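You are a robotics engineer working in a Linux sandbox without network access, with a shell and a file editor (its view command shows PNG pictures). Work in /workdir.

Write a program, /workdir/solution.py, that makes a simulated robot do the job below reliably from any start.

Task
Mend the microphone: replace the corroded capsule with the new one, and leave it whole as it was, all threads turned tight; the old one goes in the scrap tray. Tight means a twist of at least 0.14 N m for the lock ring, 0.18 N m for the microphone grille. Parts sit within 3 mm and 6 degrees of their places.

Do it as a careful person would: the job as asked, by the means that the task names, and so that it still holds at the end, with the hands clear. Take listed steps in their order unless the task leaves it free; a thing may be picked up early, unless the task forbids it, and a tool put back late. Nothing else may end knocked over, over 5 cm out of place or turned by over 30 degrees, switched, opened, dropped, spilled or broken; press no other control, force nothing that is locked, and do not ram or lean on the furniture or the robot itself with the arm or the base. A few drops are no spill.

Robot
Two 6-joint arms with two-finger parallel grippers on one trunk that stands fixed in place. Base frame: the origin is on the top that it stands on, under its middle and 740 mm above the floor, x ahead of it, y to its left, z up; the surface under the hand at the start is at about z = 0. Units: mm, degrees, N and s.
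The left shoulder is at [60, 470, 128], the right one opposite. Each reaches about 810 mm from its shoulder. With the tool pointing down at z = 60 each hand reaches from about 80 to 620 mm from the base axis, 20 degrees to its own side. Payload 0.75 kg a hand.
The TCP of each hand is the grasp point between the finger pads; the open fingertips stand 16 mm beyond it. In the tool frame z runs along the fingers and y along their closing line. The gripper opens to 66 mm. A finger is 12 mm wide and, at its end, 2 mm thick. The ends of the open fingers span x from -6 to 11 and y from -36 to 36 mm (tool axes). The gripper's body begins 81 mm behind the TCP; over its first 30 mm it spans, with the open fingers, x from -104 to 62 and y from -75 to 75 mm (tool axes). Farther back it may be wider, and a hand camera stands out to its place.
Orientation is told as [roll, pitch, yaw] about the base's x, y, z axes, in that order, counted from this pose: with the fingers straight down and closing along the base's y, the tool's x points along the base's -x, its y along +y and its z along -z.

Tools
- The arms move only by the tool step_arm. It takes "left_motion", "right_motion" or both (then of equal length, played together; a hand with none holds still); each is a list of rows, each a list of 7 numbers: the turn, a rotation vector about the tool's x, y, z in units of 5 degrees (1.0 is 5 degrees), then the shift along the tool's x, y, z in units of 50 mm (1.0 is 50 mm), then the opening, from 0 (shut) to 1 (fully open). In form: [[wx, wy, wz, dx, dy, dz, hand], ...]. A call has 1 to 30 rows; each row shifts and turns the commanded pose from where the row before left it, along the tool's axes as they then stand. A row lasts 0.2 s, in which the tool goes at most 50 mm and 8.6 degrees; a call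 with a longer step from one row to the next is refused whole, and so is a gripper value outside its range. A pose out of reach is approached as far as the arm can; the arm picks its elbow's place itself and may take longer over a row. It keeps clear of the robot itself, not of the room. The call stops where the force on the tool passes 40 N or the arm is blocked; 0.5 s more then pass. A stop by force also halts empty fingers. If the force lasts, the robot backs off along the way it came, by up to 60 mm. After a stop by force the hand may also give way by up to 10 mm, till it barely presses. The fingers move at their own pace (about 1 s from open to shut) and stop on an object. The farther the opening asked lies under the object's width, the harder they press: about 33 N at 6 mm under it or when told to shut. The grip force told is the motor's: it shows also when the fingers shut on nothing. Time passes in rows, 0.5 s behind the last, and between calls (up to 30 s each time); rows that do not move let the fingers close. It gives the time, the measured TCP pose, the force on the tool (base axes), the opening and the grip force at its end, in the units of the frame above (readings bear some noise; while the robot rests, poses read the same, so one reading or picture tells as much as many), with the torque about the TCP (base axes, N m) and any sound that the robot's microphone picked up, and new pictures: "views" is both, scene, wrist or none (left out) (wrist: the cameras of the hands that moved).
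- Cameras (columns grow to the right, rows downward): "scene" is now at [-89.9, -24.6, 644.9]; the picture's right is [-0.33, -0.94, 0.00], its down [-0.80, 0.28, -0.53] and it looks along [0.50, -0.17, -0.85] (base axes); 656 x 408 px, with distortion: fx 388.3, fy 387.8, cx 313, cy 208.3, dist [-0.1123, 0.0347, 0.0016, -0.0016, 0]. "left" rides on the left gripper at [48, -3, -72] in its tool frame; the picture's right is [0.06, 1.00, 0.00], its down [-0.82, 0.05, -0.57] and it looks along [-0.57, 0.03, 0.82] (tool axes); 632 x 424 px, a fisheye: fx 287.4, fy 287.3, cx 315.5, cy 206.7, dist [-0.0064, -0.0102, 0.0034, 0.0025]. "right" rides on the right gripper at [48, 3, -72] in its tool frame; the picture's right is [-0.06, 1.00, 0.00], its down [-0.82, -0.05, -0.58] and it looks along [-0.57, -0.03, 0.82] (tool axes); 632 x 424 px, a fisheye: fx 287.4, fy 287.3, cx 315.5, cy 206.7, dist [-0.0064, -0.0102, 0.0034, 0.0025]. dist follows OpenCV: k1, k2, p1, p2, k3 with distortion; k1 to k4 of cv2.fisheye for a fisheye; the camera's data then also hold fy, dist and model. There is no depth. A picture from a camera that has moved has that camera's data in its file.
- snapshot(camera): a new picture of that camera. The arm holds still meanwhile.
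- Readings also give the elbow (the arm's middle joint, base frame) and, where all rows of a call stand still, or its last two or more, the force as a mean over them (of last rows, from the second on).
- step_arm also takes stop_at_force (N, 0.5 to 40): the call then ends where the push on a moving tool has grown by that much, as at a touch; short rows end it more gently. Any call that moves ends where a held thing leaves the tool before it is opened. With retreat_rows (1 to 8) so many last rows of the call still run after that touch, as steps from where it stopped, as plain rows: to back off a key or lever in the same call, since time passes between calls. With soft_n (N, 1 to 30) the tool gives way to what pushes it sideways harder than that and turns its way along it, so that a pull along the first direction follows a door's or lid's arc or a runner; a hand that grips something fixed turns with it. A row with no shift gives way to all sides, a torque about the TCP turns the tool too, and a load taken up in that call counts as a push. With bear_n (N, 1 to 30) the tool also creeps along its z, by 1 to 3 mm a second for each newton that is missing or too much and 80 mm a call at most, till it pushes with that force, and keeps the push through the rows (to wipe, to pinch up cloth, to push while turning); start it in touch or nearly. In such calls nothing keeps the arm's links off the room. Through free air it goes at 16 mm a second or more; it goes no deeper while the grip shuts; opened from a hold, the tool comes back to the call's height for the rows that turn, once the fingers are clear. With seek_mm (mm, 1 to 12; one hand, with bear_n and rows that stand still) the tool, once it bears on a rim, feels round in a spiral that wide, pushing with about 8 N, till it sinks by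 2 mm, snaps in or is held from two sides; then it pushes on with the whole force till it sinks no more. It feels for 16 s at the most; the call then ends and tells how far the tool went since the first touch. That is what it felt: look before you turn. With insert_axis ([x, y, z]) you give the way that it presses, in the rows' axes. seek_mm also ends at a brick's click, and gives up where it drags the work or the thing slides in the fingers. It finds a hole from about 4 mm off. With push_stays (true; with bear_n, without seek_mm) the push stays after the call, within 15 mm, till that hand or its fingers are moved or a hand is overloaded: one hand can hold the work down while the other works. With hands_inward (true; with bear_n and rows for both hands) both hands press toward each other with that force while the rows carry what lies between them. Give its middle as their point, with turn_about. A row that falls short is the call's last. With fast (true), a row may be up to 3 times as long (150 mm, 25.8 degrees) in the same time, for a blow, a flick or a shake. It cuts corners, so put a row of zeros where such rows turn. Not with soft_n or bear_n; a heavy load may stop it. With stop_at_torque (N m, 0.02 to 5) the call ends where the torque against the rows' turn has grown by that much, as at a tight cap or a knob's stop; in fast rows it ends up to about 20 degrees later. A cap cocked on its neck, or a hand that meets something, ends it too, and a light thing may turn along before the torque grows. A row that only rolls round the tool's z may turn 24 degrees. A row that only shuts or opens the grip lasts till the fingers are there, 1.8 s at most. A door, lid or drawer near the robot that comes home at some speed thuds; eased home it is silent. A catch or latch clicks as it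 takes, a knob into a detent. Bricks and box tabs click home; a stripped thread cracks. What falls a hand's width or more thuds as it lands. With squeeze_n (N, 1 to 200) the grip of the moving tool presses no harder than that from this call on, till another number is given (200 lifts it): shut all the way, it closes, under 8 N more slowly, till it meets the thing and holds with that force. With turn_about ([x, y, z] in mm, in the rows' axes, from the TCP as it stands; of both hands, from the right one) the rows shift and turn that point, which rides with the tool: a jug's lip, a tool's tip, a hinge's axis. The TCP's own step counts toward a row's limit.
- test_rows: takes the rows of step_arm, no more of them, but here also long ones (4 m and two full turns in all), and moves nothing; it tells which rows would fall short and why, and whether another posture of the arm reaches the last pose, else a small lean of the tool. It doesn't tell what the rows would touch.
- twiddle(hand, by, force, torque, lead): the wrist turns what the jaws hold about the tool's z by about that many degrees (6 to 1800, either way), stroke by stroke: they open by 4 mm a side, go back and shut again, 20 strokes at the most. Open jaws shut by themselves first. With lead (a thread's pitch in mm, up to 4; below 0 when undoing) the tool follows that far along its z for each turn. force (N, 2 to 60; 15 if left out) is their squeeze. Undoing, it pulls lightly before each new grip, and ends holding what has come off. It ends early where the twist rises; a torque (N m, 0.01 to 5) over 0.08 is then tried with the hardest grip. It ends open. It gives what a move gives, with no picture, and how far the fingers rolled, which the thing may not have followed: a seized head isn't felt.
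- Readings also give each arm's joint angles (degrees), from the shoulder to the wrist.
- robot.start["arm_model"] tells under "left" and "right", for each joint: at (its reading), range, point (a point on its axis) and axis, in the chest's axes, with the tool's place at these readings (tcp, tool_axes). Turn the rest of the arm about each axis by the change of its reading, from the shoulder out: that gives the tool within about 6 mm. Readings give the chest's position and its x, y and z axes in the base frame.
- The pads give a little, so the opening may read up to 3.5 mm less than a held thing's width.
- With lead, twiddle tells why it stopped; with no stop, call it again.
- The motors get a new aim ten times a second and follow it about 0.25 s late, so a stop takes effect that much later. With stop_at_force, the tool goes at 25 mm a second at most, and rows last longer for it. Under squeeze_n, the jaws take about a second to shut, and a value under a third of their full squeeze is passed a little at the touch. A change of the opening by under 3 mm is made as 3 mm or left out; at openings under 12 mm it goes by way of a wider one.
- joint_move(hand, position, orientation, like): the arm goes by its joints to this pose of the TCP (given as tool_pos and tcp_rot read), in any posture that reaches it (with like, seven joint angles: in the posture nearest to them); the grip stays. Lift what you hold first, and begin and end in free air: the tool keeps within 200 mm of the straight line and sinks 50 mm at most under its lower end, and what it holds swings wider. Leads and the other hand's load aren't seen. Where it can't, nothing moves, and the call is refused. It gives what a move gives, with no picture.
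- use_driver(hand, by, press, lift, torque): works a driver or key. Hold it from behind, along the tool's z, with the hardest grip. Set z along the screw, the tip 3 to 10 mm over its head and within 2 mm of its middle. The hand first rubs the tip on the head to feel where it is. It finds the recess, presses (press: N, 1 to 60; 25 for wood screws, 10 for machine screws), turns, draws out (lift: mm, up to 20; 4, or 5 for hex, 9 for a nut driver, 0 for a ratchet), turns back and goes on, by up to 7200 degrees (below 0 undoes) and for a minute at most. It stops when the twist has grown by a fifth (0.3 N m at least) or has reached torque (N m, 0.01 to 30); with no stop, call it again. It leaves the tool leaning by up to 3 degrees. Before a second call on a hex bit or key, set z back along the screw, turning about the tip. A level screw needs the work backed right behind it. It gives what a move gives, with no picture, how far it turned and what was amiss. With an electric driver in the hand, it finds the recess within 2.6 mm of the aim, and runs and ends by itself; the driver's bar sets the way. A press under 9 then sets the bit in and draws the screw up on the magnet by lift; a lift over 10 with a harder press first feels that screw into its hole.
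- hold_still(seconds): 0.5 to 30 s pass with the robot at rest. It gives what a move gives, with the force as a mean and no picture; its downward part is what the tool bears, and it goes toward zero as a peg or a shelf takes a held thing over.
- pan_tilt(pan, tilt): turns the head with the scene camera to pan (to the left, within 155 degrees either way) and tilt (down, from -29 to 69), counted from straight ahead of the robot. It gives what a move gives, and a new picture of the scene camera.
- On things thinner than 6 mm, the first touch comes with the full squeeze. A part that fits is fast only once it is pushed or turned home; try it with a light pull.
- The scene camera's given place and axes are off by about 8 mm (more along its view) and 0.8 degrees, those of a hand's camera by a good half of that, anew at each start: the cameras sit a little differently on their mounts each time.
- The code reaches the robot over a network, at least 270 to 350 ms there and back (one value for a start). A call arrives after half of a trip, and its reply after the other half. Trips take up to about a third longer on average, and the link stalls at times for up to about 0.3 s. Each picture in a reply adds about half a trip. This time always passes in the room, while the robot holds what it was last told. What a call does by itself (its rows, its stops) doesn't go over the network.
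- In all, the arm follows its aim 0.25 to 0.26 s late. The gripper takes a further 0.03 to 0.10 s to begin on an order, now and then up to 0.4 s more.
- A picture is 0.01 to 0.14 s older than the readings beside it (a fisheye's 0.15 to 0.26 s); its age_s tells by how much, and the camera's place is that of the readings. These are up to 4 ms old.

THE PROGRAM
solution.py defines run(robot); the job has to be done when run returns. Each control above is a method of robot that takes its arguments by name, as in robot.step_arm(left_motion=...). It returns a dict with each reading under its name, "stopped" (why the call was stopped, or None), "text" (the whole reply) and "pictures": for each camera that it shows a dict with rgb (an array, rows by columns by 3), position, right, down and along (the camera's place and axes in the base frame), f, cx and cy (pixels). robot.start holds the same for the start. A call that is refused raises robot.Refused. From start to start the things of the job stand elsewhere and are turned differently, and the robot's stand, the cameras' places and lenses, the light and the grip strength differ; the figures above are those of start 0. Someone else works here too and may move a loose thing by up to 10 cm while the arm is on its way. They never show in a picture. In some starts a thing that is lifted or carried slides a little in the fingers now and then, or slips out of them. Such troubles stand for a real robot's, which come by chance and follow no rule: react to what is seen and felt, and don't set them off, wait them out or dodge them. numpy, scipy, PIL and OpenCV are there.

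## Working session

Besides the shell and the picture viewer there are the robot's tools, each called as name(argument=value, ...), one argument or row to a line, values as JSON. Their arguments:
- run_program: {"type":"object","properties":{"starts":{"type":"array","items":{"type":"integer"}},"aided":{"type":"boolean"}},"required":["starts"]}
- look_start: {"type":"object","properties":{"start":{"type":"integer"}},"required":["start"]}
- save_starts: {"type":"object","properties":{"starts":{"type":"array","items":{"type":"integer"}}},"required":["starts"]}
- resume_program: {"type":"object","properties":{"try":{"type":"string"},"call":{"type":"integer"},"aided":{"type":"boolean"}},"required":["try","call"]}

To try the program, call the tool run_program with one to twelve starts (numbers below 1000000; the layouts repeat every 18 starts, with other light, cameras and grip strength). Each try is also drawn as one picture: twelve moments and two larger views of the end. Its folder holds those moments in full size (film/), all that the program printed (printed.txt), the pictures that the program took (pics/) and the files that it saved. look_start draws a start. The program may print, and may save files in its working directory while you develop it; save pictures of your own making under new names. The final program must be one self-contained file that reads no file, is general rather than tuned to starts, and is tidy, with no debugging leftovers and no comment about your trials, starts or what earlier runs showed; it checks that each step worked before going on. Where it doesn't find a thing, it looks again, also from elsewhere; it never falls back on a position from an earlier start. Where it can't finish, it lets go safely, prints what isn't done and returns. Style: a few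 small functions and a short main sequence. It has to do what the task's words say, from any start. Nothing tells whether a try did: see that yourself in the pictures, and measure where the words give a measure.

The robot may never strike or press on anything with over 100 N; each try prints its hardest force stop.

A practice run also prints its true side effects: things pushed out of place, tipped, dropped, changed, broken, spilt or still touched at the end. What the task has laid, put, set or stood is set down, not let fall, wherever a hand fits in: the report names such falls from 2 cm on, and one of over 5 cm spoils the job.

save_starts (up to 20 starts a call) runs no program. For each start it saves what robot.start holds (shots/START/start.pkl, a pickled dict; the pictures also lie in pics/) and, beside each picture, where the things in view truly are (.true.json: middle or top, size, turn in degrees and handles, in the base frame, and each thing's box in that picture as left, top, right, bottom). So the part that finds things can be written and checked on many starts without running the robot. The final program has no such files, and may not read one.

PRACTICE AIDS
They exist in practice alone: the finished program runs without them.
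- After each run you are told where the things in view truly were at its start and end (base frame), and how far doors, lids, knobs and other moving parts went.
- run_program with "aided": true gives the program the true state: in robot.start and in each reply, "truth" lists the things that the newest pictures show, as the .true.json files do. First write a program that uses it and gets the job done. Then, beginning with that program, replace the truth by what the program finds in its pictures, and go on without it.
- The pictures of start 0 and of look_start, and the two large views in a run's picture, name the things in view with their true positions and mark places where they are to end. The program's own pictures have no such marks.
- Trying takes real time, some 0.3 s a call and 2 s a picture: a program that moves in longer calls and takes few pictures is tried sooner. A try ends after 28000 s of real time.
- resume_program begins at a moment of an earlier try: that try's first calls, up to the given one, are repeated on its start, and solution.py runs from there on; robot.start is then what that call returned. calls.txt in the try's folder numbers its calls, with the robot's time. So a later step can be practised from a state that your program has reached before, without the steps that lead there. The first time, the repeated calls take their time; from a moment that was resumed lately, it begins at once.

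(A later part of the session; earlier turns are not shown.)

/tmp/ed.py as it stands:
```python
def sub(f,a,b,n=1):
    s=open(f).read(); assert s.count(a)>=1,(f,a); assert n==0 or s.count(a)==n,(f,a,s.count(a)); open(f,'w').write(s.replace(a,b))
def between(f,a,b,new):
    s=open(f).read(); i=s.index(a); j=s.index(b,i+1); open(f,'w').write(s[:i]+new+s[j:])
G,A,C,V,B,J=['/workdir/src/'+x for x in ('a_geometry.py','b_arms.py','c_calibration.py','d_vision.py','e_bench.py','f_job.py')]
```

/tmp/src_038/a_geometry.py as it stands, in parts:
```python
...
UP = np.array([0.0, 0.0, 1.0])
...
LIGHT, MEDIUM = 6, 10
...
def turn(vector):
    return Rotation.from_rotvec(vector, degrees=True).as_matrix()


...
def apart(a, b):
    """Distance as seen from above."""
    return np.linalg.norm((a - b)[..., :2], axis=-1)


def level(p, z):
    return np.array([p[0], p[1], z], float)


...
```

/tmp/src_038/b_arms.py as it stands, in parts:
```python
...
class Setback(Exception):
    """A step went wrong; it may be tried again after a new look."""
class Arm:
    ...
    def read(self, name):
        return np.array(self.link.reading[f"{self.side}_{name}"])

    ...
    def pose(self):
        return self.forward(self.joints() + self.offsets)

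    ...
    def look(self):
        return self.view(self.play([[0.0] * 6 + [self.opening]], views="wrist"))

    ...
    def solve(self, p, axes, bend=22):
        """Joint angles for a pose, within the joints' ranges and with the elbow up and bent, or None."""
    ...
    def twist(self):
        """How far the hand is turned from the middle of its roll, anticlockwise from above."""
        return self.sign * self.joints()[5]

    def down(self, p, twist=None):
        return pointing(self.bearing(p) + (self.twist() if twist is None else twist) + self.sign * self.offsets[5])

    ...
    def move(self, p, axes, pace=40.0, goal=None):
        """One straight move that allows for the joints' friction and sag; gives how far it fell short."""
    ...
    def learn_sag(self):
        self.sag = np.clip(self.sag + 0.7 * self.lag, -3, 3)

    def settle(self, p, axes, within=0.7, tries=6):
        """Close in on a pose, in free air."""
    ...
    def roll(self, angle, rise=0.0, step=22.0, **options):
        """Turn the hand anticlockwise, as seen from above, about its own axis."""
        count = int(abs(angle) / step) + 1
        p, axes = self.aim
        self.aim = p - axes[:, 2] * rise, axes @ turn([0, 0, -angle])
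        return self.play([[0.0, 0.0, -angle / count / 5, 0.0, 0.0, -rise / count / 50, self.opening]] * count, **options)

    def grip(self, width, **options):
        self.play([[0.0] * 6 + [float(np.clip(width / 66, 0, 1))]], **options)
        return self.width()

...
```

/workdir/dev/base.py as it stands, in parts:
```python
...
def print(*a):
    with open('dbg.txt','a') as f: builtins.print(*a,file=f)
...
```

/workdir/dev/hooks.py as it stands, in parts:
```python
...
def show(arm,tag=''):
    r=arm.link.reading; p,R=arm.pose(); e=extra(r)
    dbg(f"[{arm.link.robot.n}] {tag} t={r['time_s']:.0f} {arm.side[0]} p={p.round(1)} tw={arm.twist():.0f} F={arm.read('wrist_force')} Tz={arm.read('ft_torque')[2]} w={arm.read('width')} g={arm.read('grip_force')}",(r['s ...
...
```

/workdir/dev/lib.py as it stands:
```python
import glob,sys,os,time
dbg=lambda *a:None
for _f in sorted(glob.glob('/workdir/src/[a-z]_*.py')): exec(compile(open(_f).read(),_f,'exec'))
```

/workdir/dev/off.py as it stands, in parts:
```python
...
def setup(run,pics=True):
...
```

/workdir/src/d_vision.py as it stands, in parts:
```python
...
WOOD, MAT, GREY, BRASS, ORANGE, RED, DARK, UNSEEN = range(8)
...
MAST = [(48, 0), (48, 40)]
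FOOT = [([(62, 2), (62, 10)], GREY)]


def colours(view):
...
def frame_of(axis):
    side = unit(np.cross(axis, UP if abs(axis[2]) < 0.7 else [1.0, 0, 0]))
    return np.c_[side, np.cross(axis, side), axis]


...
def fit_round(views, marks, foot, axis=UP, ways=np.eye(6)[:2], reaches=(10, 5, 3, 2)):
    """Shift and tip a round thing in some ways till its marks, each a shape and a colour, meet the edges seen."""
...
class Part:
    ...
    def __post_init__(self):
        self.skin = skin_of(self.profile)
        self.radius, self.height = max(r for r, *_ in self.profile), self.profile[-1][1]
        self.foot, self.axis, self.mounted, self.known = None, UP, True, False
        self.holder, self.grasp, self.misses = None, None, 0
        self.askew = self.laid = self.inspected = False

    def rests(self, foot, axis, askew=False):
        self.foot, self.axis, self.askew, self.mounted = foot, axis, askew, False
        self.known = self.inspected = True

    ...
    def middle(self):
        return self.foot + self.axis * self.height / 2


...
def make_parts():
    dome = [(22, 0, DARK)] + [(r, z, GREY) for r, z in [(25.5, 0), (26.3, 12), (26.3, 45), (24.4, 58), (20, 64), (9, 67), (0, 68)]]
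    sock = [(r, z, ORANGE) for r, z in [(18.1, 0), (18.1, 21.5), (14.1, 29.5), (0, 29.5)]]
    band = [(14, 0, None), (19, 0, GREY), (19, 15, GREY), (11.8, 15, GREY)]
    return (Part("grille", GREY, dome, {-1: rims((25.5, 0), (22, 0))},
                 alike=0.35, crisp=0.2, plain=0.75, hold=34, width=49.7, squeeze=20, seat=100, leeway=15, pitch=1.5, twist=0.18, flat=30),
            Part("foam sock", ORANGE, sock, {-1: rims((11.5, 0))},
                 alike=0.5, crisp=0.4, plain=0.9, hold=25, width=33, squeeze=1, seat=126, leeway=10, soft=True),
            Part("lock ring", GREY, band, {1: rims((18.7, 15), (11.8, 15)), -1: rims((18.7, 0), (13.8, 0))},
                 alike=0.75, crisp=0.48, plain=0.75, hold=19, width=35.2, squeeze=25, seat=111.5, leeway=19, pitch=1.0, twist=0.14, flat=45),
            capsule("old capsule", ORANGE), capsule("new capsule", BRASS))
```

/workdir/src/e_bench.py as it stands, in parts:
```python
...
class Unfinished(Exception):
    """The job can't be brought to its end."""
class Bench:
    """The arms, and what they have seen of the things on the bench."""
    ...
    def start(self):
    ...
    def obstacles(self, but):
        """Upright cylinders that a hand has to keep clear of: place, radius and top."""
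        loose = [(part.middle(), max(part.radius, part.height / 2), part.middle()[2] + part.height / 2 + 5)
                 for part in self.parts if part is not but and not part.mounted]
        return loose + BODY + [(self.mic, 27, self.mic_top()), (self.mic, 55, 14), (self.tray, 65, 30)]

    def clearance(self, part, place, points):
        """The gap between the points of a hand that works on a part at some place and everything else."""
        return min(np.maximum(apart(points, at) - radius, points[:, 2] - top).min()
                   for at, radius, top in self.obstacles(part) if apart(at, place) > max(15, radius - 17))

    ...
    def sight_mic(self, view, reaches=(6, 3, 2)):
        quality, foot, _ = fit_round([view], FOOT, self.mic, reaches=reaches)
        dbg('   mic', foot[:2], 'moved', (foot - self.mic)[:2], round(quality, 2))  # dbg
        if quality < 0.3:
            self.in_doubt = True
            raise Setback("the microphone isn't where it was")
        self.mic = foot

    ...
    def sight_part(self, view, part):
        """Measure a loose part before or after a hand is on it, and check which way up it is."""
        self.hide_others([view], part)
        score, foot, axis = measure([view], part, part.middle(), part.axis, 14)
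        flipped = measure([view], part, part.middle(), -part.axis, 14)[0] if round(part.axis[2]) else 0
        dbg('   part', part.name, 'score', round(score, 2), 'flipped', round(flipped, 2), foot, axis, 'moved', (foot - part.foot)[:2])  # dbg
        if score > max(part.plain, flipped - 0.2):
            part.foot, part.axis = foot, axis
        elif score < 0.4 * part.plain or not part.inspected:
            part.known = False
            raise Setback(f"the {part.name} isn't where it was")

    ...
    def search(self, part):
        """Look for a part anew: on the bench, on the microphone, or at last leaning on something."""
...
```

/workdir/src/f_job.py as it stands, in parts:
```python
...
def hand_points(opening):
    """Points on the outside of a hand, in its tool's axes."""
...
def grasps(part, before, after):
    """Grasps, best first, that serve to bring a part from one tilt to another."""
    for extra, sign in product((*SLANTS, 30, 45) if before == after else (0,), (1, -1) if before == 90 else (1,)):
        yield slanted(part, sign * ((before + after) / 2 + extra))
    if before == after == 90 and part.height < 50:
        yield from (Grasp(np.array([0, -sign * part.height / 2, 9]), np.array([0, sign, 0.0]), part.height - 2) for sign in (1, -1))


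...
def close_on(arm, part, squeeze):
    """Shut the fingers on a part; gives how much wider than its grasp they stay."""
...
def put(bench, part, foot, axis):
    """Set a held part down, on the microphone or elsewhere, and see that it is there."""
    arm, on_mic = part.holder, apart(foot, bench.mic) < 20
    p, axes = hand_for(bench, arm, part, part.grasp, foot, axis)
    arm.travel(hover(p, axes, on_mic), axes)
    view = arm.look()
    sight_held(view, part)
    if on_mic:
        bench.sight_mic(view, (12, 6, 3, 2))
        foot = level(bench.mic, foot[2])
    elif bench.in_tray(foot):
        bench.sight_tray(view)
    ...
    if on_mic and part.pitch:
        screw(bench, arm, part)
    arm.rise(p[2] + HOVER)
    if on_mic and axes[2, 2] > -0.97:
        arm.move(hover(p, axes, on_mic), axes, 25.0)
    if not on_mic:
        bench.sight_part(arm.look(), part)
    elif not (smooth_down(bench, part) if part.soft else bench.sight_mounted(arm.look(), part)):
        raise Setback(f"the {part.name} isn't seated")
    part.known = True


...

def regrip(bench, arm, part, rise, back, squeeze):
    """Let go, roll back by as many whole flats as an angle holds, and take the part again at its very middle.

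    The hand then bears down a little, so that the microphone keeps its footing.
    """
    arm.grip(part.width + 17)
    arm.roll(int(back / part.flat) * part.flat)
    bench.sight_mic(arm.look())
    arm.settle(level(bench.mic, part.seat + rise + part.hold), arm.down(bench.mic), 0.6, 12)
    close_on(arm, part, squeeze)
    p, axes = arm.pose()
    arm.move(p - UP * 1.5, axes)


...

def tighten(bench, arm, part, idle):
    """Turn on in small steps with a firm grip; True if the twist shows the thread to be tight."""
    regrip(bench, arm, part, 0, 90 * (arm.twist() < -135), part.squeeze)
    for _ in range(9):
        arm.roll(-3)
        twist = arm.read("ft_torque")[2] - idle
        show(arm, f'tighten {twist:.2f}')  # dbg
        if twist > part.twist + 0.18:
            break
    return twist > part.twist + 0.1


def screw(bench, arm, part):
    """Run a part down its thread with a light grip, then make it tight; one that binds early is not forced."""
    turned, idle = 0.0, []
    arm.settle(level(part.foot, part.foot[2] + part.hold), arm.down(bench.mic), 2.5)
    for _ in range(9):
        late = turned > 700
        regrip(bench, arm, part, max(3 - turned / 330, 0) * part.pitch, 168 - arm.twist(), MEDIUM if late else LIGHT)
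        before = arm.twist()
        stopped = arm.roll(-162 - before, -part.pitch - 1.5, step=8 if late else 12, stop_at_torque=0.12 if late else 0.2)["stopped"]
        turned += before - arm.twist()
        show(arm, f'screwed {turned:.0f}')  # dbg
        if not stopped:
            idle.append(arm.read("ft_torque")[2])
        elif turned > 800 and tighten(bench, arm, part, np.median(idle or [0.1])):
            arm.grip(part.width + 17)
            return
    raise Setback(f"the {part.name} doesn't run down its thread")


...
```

```bash
cd /workdir; awk '/^DROP lock/{p=1} p' runs/045_start2002/dbg.txt | grep -v "setback t\|   mic \|entry\|^   rest\|fixtures\|inspect" | sed 's/ [MNOGF]\[[^ ]*//g; s/  */ /g' | awk '!(/^ \[[0-9]*\] [0-9]*_/ && prev ~ /^ \[[0-9]*\] [0-9]*_/) {print} {prev=$0}' | cut -c1-165 | head -64
```

```text
DROP lock ring [210.37 -45.94 198.49] aside 12.8
SETBACK injected
 [290] 332_right R[72,152,18]141/90
 blob [ 56. 156. 0.] 0.400065
 [304] 347_left R[72,152,18]141/90
REST lock ring 312 3 near [ 56. 156.] est 1.06 [ 62.55 154.12 16.7 ] [0.63 0.77 0. ] true ([72.0, 152.0, 18.0], 90)
CARRY lock ring left 45 [ 57.8 148.31 16.7 ] [0.63 0.77 0. ] -> [ 92. 172. 0.] [0. 0. 1.]
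 [316] 360_left R[72,152,18]141/90
 part lock ring score 0.83 flipped 0 [ 54.51 145.49 16.7 ] [0.82 0.57 0. ] moved [-3.29 -2.82]
[321] closed on lock ring t=593 l p=[ 68.5 155.7 22.3] tw=-136 F=[-1.4 0.9 2.1] Tz=0.14 w=37.1 g=23.0 
 [325] 370_left R[102,168,79]-92/164
 in hand lock ring 0.49 shift [ 5.7 0.23 -0.68] pitch 25.8 ('true-tcp', array([ 7.79, 1.21, -4.4 ]), 164)
[329] lowered -0.3 t=608 l p=[ 94.5 165.6 17. ] tw=6 F=[-0.2 -1.1 2.4] Tz=-0.07 w=37.1 g=22.7 
 [332] 377_left R[104,168,7]-93/180
 part lock ring score 1.62 flipped 1.58 [ 94.45 169.64 0. ] [0. 0. 1.] moved [ 2.45 -2.36]
CARRY lock ring right -45 [ 94.45 169.64 0. ] [0. 0. 1.] -> [ 300. -364. 0.] [0. 0. 1.]
 [338] 383_right R[104,168,7]-93/180
 part lock ring score 1.16 flipped 1.46 [ 93.99 166.82 0. ] [0. 0. 1.] moved [-0.46 -2.83]
SETBACK the lock ring isn't where it was
 [343] 389_left R[104,168,7]-93/180
REST lock ring 351 3 near [ 94.45 169.64] est 1.61 [ 94.2 169.83 7.43] [ 0. 0. -1.] true ([104.0, 168.0, 7.0], 180)
CARRY lock ring left 135 [ 94.2 169.83 14.93] [ 0. 0. -1.] -> [100.51 166. 19. ] [-0.6 0.8 0. ]
 [355] 402_left R[104,168,7]-93/180
 part lock ring score 0.9 flipped 0.87 [ 93.18 166.61 14.93] [ 0. 0. -1.] moved [-1.02 -3.22]
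[361] closed on lock ring t=675 l p=[ 92.9 173.5 21.7] tw=-166 F=[ 1.1 -3.7 -0.3] Tz=0.03 w=37.4 g=21.8 
 [365] 412_left R[106,168,90]-142/90
 in hand lock ring 0.46 shift [ 4.95 0.64 -11.99] pitch -4.0 ('true-tcp', array([ 1.25, 8.56, -1.2 ]), 90)
[369] lowered -1.1 t=689 l p=[104.4 160.8 24.8] tw=14 F=[ 0.4 -2.3 1.8] Tz=0.01 w=37.4 g=23.0 
 [372] 419_left R[111,173,18]-143/90
 part lock ring score 1.14 flipped 0 [106.45 168.6 19. ] [-0.62 0.79 0. ] moved [5.94 2.6 ]
CARRY lock ring left 45 [106.45 168.6 19. ] [-0.62 0.79 0. ] -> [108. 172. 0.] [0. 0. 1.]
 [376] 423_left R[111,173,18]-143/90
 part lock ring score 0.61 flipped 0 [109.15 167.06 19. ] [-0.86 0.51 0. ] moved [ 2.7 -1.55]
SETBACK the lock ring isn't where it was
 [380] 428_left R[111,173,18]-143/90
REST lock ring 388 3 near [106.45 168.6 ] est 1.03 [101.6 175.76 16.77] [ 0.61 -0.79 0. ] true ([111.0, 173.0, 18.0], 90)
CARRY lock ring left 45 [ 97.02 181.7 16.77] [ 0.61 -0.79 0. ] -> [ 96. 180. 0.] [0. 0. 1.]
 [393] 442_left R[111,173,18]-143/90
 part lock ring score 0.88 flipped 0 [ 95.87 182.03 16.77] [ 0.62 -0.78 0. ] moved [-1.15 0.32]
[398] closed on lock ring t=751 l p=[106.3 170.1 21.7] tw=-165 F=[ 0.5 -2.5 3.3] Tz=-0.07 w=34.6 g=23.0 
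 [402] 451_left R[106,177,75]86/179
 in hand lock ring 0.67 shift [5.85 0.6 1. ] pitch 33.2 ('true-tcp', array([ 8.13, 1.05, -6.33]), 179)
[406] lowered 0.8 t=767 l p=[ 97.3 176.1 16.5] tw=8 F=[ 2.7 -1.8 14.8] Tz=-0.15 w=35.0 g=23.0 
 [409] 458_left R[108,171,7]87/180
 part lock ring score 1.57 flipped 1.82 [ 99.03 173.56 0. ] [0. 0. 1.] moved [ 3.03 -6.44]
SETBACK the lock ring isn't where it was
 [413] 463_left R[108,171,7]87/180
REST lock ring 421 3 near [ 96. 180.] est 1.68 [ 98.62 173.14 7.8 ] [ 0. 0. -1.] true ([108.0, 171.0, 7.0], 180)
CARRY lock ring left 135 [ 98.62 173.14 15.3 ] [ 0. 0. -1.] -> [104.58 166.06 19. ] [-0.61 0.79 0. ]
 [425] 475_left R[108,171,7]87/180
 part lock ring score 0.83 flipped 0.78 [ 98.53 169.89 15.3 ] [ 0. 0. -1.] moved [-0.09 -3.25]
[432] closed on lock ring t=818 l p=[ 99.5 177. 21.5] tw=-162 F=[-0.3 2.3 2.7] Tz=0.06 w=37.4 g=22.8 
 [436] 487_left R[108,168,90]33/90
 in hand lock ring 0.45 shift [ 4.84 0.66 -11.12] pitch -4.1 ('true-tcp', array([ 0.43, 7.92, -2.2 ]), 90)
[440] lowered -1.1 t=832 l p=[108.3 160.7 25. ] tw=15 F=[0.6 0.7 1.4] Tz=-0.06 w=37.4 g=22.6 
 [443] 494_left R[115,173,18]37/90
 part lock ring score 1.15 flipped 0 [110.22 168.79 19. ] [-0.63 0.77 0. ] moved [5.64 2.72]
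CARRY lock ring left 45 [110.22 168.79 19. ] [-0.63 0.77 0. ] -> [112. 172. 0.] [0. 0. 1.]
 [447] 498_left R[115,173,18]37/90
 part lock ring score 0.62 flipped 0 [111.68 165.31 19. ] [-0.52 0.85 0. ] moved [ 1.46 -3.48]
SETBACK the lock ring isn't where it was
 [451] 502_left R[115,173,18]37/90
REST lock ring 459 3 near [110.22 168.79] est 1.03 [105.24 175.33 17.12] [ 0.61 -0.79 0. ] true ([115.0, 173.0, 18.0], 90)
CARRY lock ring left 45 [100.63 181.25 17.12] [ 0.61 -0.79 0. ] -> [100. 180. 0.] [0. 0. 1.]
```

```bash
cd /workdir; python - <<'E'
import re,glob,numpy as np
out=[]
for f in sorted(glob.glob('runs/0[2-4]*/dbg.txt')):
    L=open(f).read().split('\n')
    for i,l in enumerate(L):
        if l.startswith('DROP'):
            k={'grille':'G','foam':'F','lock':'R','old':'O','new':'N'}[l.split()[1]]
            p=np.array(re.search(r'\[(.*?)\]',l)[1].split(),float); pos=None; M=None
            for x in L[i+1:]:
                if x.startswith(('CARRY','DROP')): break
                m=re.search(' '+k+r'\[(.*?)\](-?\d+)(/\d+)?',x); mm=re.search(r' M\[(.*?)\]',x)
                if m: pos=np.array(m[1].split(','),float); tilt=m[3] or ''
                if mm: M=np.array(mm[1].split(','),float)
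            out.append((f.split('/')[1],k,p,pos,M,tilt if pos is not None else ''))
print(len(out),'unseen',[(o[0],o[1]) for o in out if o[3] is None])
d=np.array([np.hypot(*(o[3]-o[2])[:2]) for o in out if o[3] is not None]); print('travel',np.percentile(d,[25,50,75,90,95,100]).round())
print('far',[(o[0],o[1],o[3].tolist()) for o in out if o[3] is not None and (o[3][0]>370 or o[3][0]<30 or abs(o[3][1])>380)])
print('near mic',[(o[0][:3]+o[0][9:],o[1],round(np.hypot(*(o[3]-o[4])[:2])),o[5]) for o in out if o[3] is not None and o[4] is not None and o[3][2]<60 and np.hypot(*(o[3]-o[4])[:2])<105])
E
awk '/^DROP foam/{n++} n==2' runs/045_start2005/dbg.txt | grep -v "setback t" | cut -c1-170 | sed -n 1,14p
```

```text
111 unseen [('035_start26', 'R')]
travel [ 27. 102. 145. 197. 230. 313.]
far [('034_start12', 'G', [225.0, -439.0, 26.0]), ('034_start12', 'R', [-46.0, -227.0, 18.0]), ('034_start12', 'N', [5.0, 164.0, 13.0]), ('034_start3', 'G', [380.0, -191.0, 26.0]), ('034_start3', 'N', [-57.0, 263.0, 13.0]), ('035_start19', 'G', [-54.0, 246.0, 26.0]), ('035_start21', 'N', [-20.0, 360.0, 12.0]), ('038_start40', 'N', [-26.0, 113.0, 18.0]), ('038_start45', 'R', [371.0, -139.0, 7.0]), ('038_start52', 'N', [2.0, 102.0, 13.0]), ('045_start2008', 'N', [431.0, 267.0, 12.0])]
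near mic [('03412', 'F', 78, '/180'), ('03417', 'G', 96, '/90'), ('0345', 'G', 102, ''), ('0347', 'G', 102, '/180'), ('0349', 'F', 104, '/87'), ('03527', 'O', 80, '/26'), ('03837', 'R', 91, '/90'), ('03840', 'F', 100, ''), ('03840', 'F', 93, ''), ('03841', 'R', 98, ''), ('03844', 'O', 93, '/96'), ('03846', 'F', 93, ''), ('03846', 'G', 95, '/90'), ('0452005', 'F', 72, '/116')]
DROP foam sock [167.09  69.06 187.09] aside 10.3
SETBACK injected
      [457] 507_left M[174,61,60]-115 N[174,61,127]98 F[112,97,19]-56/116 R[174,61,119]-3 G[90,182,34]-107 O[194,-133,22]-126
fixtures [176.  60.   0.] 0.88563126 [ 196. -132.    0.] 0.85817003
   blob [112. 100.   0.] 0.73094463
      [471] 522_left M[174,61,60]-115 N[174,61,127]98 F[112,97,19]-56/116 R[174,61,119]-3 G[90,182,34]-107 O[194,-133,22]-126
      [475] 526_left M[174,61,60]-115 N[174,61,127]98 F[112,97,19]-56/116 R[174,61,119]-3 G[90,182,34]-107 O[194,-133,22]-126
      [479] 530_left M[174,61,60]-115 N[174,61,127]98 F[112,97,19]-56/116 R[174,61,119]-3 G[90,182,34]-107 O[194,-133,22]-126
   rest foam sock 1.31 1.19 1.16 1.29 1.16 1.25
REST foam sock 479 3 near [112. 100.] est 1.31 [113.14  99.28  18.55] [0. 0. 1.] true ([112.0, 97.0, 19.0], 116)
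   inspect foam sock [112. 100.   0.] -> 1.31 [113.14  99.28   3.8 ] [0. 0. 1.]
SETBACK no hand can get at the foam sock
      [483] 534_left M[174,61,60]-115 N[174,61,127]98 F[112,97,19]-56/116 R[174,61,119]-3 G[90,182,34]-107 O[194,-133,22]-126
      [487] 538_left M[174,61,60]-115 N[174,61,127]98 F[112,97,19]-56/116 R[174,61,119]-3 G[90,182,34]-107 O[194,-133,22]-126
```

```bash
cd /workdir; cat dev/off.py dev/fake.py; awk '/^DROP old/{n++} n==1' runs/038_start44/dbg.txt | grep -v "setback t" | cut -c1-170 | sed -n 5,12p
```

```text
import sys,os; sys.path.insert(0,'/workdir/dev')
from lib import *; from harness import *
def setup(run,pics=True):
    log=read_log('/workdir/runs/'+run)
    class Rb: start=fat(log[0][2])
    link=Link(Rb); arms=[Arm(link,s) for s in ('left','right')]; views=[]
    for i,(name,k,r) in enumerate(log[1:],1):
        if 'left_tool_pos' in r: link.reading=r
        for a in arms:
            if a.side in r['pictures'] and (pics is True or len(views)<18 or i in pics):
                v=a.view(fat(r)); v.n=i; v.truth=r.get('truth'); v.file=r['pictures'][a.side]['file']; views.append(v)
    for a in arms: a.wood=wood_tint([v for v in views[:18] if v.arm is a])
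    key='/workdir/dev/cache_%s.pk'%abs(int(Rb.start['pictures']['left']['rgb'].sum()))
    if not os.path.exists(key):
        calibrate(arms,views[:18]); pickle.dump([(a.offsets,a.mount) for a in arms],open(key,'wb'))
    for a,(o,m) in zip(arms,pickle.load(open(key,'rb'))):
        a.offsets,a.mount=o,m
    for v in views: v.arm.place_camera(v)
    return log,arms,views
PAL=np.array([(200,170,110),(60,140,70),(150,150,170),(255,230,0),(255,110,0),(220,0,0),(0,0,0),(0,0,255)],np.uint8)
def paint(v,items,scale=2,col=(0,255,0)):
    im=cv2.resize(v.rgb,None,fx=scale,fy=scale,interpolation=cv2.INTER_CUBIC)
    for shape,foot,axis in items:
        for u in outline(v,shape,foot,frame_of(axis))[1][::2]: cv2.circle(im,tuple(np.round(((u+.5)*scale-.5)*16).astype(int)),12,col,-1,cv2.LINE_AA,4)
    return im
def save(ims,cols,name='s'):
    ims=list(ims)+[np.zeros_like(ims[0])]*(-len(ims)%cols)
    Image.fromarray(np.vstack([np.hstack(ims[k:k+cols]) for k in range(0,len(ims),cols)])).save(f'/workdir/pics/{name}.png')
# planning check without a robot: random rest poses
from off import *
import lib
lib.dbg=lambda *a:None
rng=np.random.default_rng(0); tot={}
for run in sys.argv[2:]:
    log,arms,views=setup(run,())
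    class Rb: start=fat(log[0][2])
    b=Bench(Rb); b.arms=arms
    b.survey=lambda poses:views[:18]; lib.calibrate=lambda *a:1
    b.start(); grille,foam,ring,old,new=b.parts
    s,new.foot,new.axis=rest_pose(sorted(views[:18],key=lambda v:np.linalg.norm(v.place-new.foot))[:6],new,new.foot,[0,8.5,11])
    def go(part,goal):
        out=[]
        for _ in range(5):
            if part.mounted: part.foot=level(b.mic,part.seat)
            g=goal(); arm,sl,f,a=plan_carry(b,part,g); out.append(f'{arm.side[0]}{np.degrees(np.arctan2(sl.axis[0],-sl.axis[2])):.0f}@{f[0]:.0f},{f[1]:.0f}'); part.foot,part.axis,part.mounted=f,a,apart(f,b.mic)<20
            if f is g: return out
        raise Unfinished('loop '+' '.join(out))
    o=[go(p,lambda:next(b.free_spots(b.nearest_arms(b.mic)[:1],p,b.mic))) for p in (grille,foam,ring)]+[go(old,lambda:level(b.tray,4)),go(new,lambda:level(b.mic,109))]
    print(run,b.mic[:2],b.tray[:2],o,[p.foot[:2] for p in (grille,foam,ring)])
    for p in (foam,grille,ring,new):
        keep=p.foot,p.axis,p.mounted
        for _ in range(int(sys.argv[1])):
            while True:
                c=np.array([rng.uniform(-30,360),rng.uniform(-380,380),0])
                if all(apart(c,at)>r+p.radius for at,r,_ in b.obstacles(p)): break
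            k=rng.integers(4); a=rng.uniform(0,6.28); ax=[UP,-UP][k] if k<2 else np.array([np.cos(a),np.sin(a),0])
            p.mounted=False; p.axis=ax; p.foot=level(c,p.height/2 if ax[2] else p.radius)-ax*p.height/2; t=time.time()
            try: r=len(go(p,lambda:level(b.mic,p.seat)))
            except (Unfinished,Setback) as e: r='fail'; print('   ',p.name,c[:2].round(),ax,str(e)[:90],'gap',min((round(apart(c,at)-r_-p.radius),r_,round(top)) for at,r_,top in b.obstacles(p)),round(time.time()-t,1))
            tot[r]=tot.get(r,0)+1
        p.foot,p.axis,p.mounted=keep
print(tot)
      [224] 263_right M[287,-9,60]-114 N[132,38,18]-101 F[136,-183,15]-95 R[173,-100,7]-63 G[82,-101,26]121/90 O[245,-92,13]72/96
      [228] 267_right M[287,-9,60]-114 N[132,38,18]-101 F[136,-183,15]-95 R[173,-100,7]-63 G[82,-101,26]121/90 O[245,-92,13]72/96
   rest old capsule -0.22 -0.06 -0.26 -0.26 -0.25 -0.25
REST old capsule 228 3 near [ 275.78 -148.04] est -0.06 [ 276.59 -132.6    26.59] [ 0.  0. -1.] true ([245.0, -92.0, 13.0], 96)
   inspect old capsule [ 275.78 -148.04    0.  ] -> -0.06 [ 276.59 -132.6    44.84] [ 0.  0. -1.]
fixtures [292.  -8.   0.] 0.71880126 [ 272. -184.    0.] 0.92932487
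   blob [244. -88.   0.] 0.33649123
      [240] 280_right M[287,-9,60]-114 N[132,38,18]-101 F[136,-183,15]-95 R[173,-100,7]-63 G[82,-101,26]121/90 O[245,-92,13]72/96
```

```bash
cd /workdir; python - <<'E'
exec(open('/tmp/ed.py').read())
# loose threads: pull first
between(J,"def regrip(","def tighten(",'''def regrip(bench, arm, part, back, squeeze):
    """Let go, roll back by as many whole flats as an angle holds, and take the part again at its very middle.

    The hand then bears down a little, so that the microphone keeps its footing.
    """
    rise = np.clip(THREAD - part.wound, 0, THREAD) / 360 * part.pitch
    arm.grip(part.width + 17)
    arm.roll(int(back / part.flat) * part.flat)
    bench.sight_mic(arm.look())
    arm.settle(level(bench.mic, part.seat + rise + part.hold), arm.down(bench.mic), 0.6, 12)
    close_on(arm, part, squeeze)
    p, axes = arm.pose()
    arm.move(p - UP * 1.5, axes)


def wind(arm, part, angle, **options):
    """Turn a held part clockwise, keeping count of how far down its thread it is; True if the twist stopped it."""
    before = arm.twist()
    stopped = arm.roll(-angle, **options)["stopped"]
    part.wound = max(part.wound + before - arm.twist(), 0)
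    show(arm, f'wound {part.wound:.0f}')  # dbg
    return bool(stopped)


def comes_off(bench, arm, part):
    """Lift a part a little; if the microphone rises with it, set that down again."""
    close_on(arm, part, part.squeeze)
    p, axes = level(bench.mic, arm.pose()[0][2]), arm.down(bench.mic)
    arm.move(p + UP * 14, axes, 4.0)
    raised = fit_round([arm.look()], FOOT, bench.mic, ways=np.eye(6)[:3])[1][2]
    show(arm, f'pulled, foot at {raised:.1f}')  # dbg
    if raised < 2.5:
        arm.learn_sag()
        return True
    arm.move(p, axes, 4.0)
    part.wound = 180
    return False


def unscrew(bench, arm, part):
    """Undo a part stroke by stroke till it lifts off and the microphone stays standing."""
    for stroke in range(8):
        regrip(bench, arm, part, -168 - arm.twist(), LIGHT if stroke else part.squeeze)
        if part.wound:
            if stroke == 0:
                wind(arm, part, -50, step=10)
            wind(arm, part, arm.twist() - 166, step=16, squeeze_n=LIGHT)
        if not part.wound and comes_off(bench, arm, part):
            return
    raise Unfinished(f"the {part.name} doesn't come off")


''')
sub(J,"regrip(bench, arm, part, 0, 90 * (arm.twist() < -135), part.squeeze)","regrip(bench, arm, part, 90 * (arm.twist() < -135), part.squeeze)")
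between(J,"    turned, idle = 0.0, []","            arm.grip(part.width + 17)\n            return",'''    idle = []
    arm.settle(level(part.foot, part.foot[2] + part.hold), arm.down(bench.mic), 2.5)
    for _ in range(9):
        squeeze, step, limit = (MEDIUM, 8, 0.12) if part.wound > THREAD - 380 else (LIGHT, 12, 0.2)
        regrip(bench, arm, part, 168 - arm.twist(), squeeze)
        if not wind(arm, part, arm.twist() + 162, rise=-part.pitch - 1.5, step=step, stop_at_torque=limit):
            idle.append(arm.read("ft_torque")[2])
        elif part.wound > THREAD - 280 and tighten(bench, arm, part, np.median(idle or [0.1])):
''')
sub(V,"        self.holder, self.grasp, self.misses = None, None, 0\n","        self.holder, self.grasp, self.misses, self.wound = None, None, 0, THREAD\n")
sub(V,"FOOT = [([(62, 2), (62, 10)], GREY)]\n","FOOT = [([(62, 2), (62, 10)], GREY)]\nTHREAD = 1080\n")
sub(V,"crisp=0.48, plain=0.75","crisp=0.48, plain=0.88")
# lenient for parts that don't stand upright; look closely at a righted part
sub(B,"elif score < 0.4 * part.plain or not part.inspected:","elif score < 0.4 * part.plain or part.axis[2] > 0.9 and not part.inspected:")
sub(J,"""    arm, on_mic = part.holder, apart(foot, bench.mic) < 20
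""","""    arm, on_mic, righted = part.holder, apart(foot, bench.mic) < 20, part.axis[2] < 0.9 < axis[2]
""")
sub(J,"""        raise Setback(f"the {part.name} isn't seated")
    part.known = True
""","""        raise Setback(f"the {part.name} isn't seated")
    part.known = not righted
""")
E
cat > dev/stuck.py <<'E'
from off import *
import lib
lib.dbg=lambda *a:None
def bench_of(run):
    log,arms,views=setup(run,())
    class Rb: start=fat(log[0][2])
    b=Bench(Rb); b.arms=arms; b.survey=lambda poses:views[:18]; keep=lib.calibrate; lib.calibrate=lambda *a:1; b.start(); lib.calibrate=keep
    return b
def options(b,part):
    for arm in b.arms:
        tilt=90-90*round(part.axis[2]); row=[]
        for g in grasps(part,tilt,tilt):
            bestgap=-99
            for spin in range(0,360,10):
                axes=frame_of(part.axis)@turn(UP*spin)@frame_of(g.axis).T
                if axes[2,2]<-0.4 and abs(axes[2,1])<(part.radius-8)/35:
                    p=part.foot-axes@g.foot; pts=p+hand_points(g.width+18)@axes.T
                    if arm.solve(p,axes,22) is not None: bestgap=max(bestgap,b.clearance(part,part.middle(),pts))
            row.append(round(bestgap))
        print(arm.side,row)
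if __name__=='__main__':
    b=bench_of('045_start2005'); g,f,r,o,n=b.parts
    g.rests(np.array([92,184,0.]),UP); o.rests(level(b.tray,4),UP); n.foot=level(b.mic,109); n.mounted=True; f.rests(np.array([113,99,3.8]),UP); options(b,f)
    b=bench_of('038_start44'); g,f,r,o,n=b.parts
    g.rests(np.array([84,-100,0.]),UP); f.rests(np.array([138,-183,0.]),UP); r.rests(np.array([175,-100,0.]),UP); n.rests(np.array([134,38,0.]),UP)
    for a in (72,162): ax=turn(UP*a)@[1.,0,0]; o.rests(np.array([246,-90,12.])-ax*18,ax); options(b,o)
E
cd dev; python stuck.py; grep "inspect old" ../runs/038_start44/dbg.txt | tail -1
```

```text
left [-12, -11, -4, -4, -4, -4]
right [-12, -11, -4, -14, -4, -12]
left [-6, -18, -20, -19, -19, -16, -16, -19, -99, -99, -99, -99, -2, 0]
right [-99, -18, -99, -19, -99, -16, -99, -99, 5, 2, -14, -14, -2, 0]
left [-9, -7, -6, -5, 3, -6, -14, -22, -99, -99, -99, -99, -14, 2]
right [-9, -7, -6, -5, 3, -6, -14, -22, -9, -8, -8, -6, 3, 9]
   inspect old capsule [ 238.61 -106.95   10.85] -> 1.03 [ 238.98 -107.12   10.98] [0.49 0.87 0.  ]
```

```bash
cd /workdir/dev; python - <<'E'
from stuck import *
b=bench_of('045_start2005'); g,f,r,o,n=b.parts
g.rests(np.array([92,184,0.]),UP); o.rests(level(b.tray,4),UP); n.foot=level(b.mic,109); n.mounted=True; f.rests(np.array([113,99,3.8]),UP)
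part=f
for gr in grasps(f,0,0):
    best_=None
    for spin in range(0,360,10):
        axes=frame_of(part.axis)@turn(UP*spin)@frame_of(gr.axis).T
        p=part.foot-axes@gr.foot; pts=p+hand_points(gr.width+18)@axes.T
        gs=[(np.maximum(apart(pts,at)-rad,pts[:,2]-top),rad,top) for at,rad,top in b.obstacles(part)]
        gs=sorted((round(x.min(),1),rad,round(top),hand_points(gr.width+18)[x.argmin()].round().tolist()) for x,rad,top in gs)
        if best_ is None or (gs[0][0],gs[1][0])>(best_[0][0],best_[1][0]): best_=gs[:2]+[spin]
    print(gr.axis.round(2),best_)
E
```

```text
[ 0.  0. -1.] [(np.float64(-12.2), 27, 146, [-80.0, 25.0, -81.0]), (np.float64(11.4), 55, 14, [-6.0, 28.0, 16.0]), 140]
[-0.26  0.   -0.97] [(np.float64(-11.3), 27, 146, [38.0, 0.0, -81.0]), (np.float64(9.7), 55, 14, [11.0, 28.0, 16.0]), 340]
[-0.5   0.   -0.87] [(np.float64(-3.6), 46, 110, [62.0, -75.0, -81.0]), (np.float64(-3.6), 46, 110, [62.0, -75.0, -81.0]), 170]
[-0.71  0.   -0.71] [(np.float64(-3.7), 46, 110, [38.0, -75.0, -81.0]), (np.float64(-3.7), 46, 110, [38.0, -75.0, -81.0]), 170]
[ 0.5   0.   -0.87] [(np.float64(-3.5), 34.0, 73, [-57.0, -50.0, -81.0]), (np.float64(5.2), 55, 14, [11.0, -28.0, 16.0]), 310]
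[ 0.71  0.   -0.71] [(np.float64(-3.7), 46, 110, [-9.0, 75.0, -120.0]), (np.float64(-3.7), 46, 110, [-9.0, 75.0, -120.0]), 350]
```

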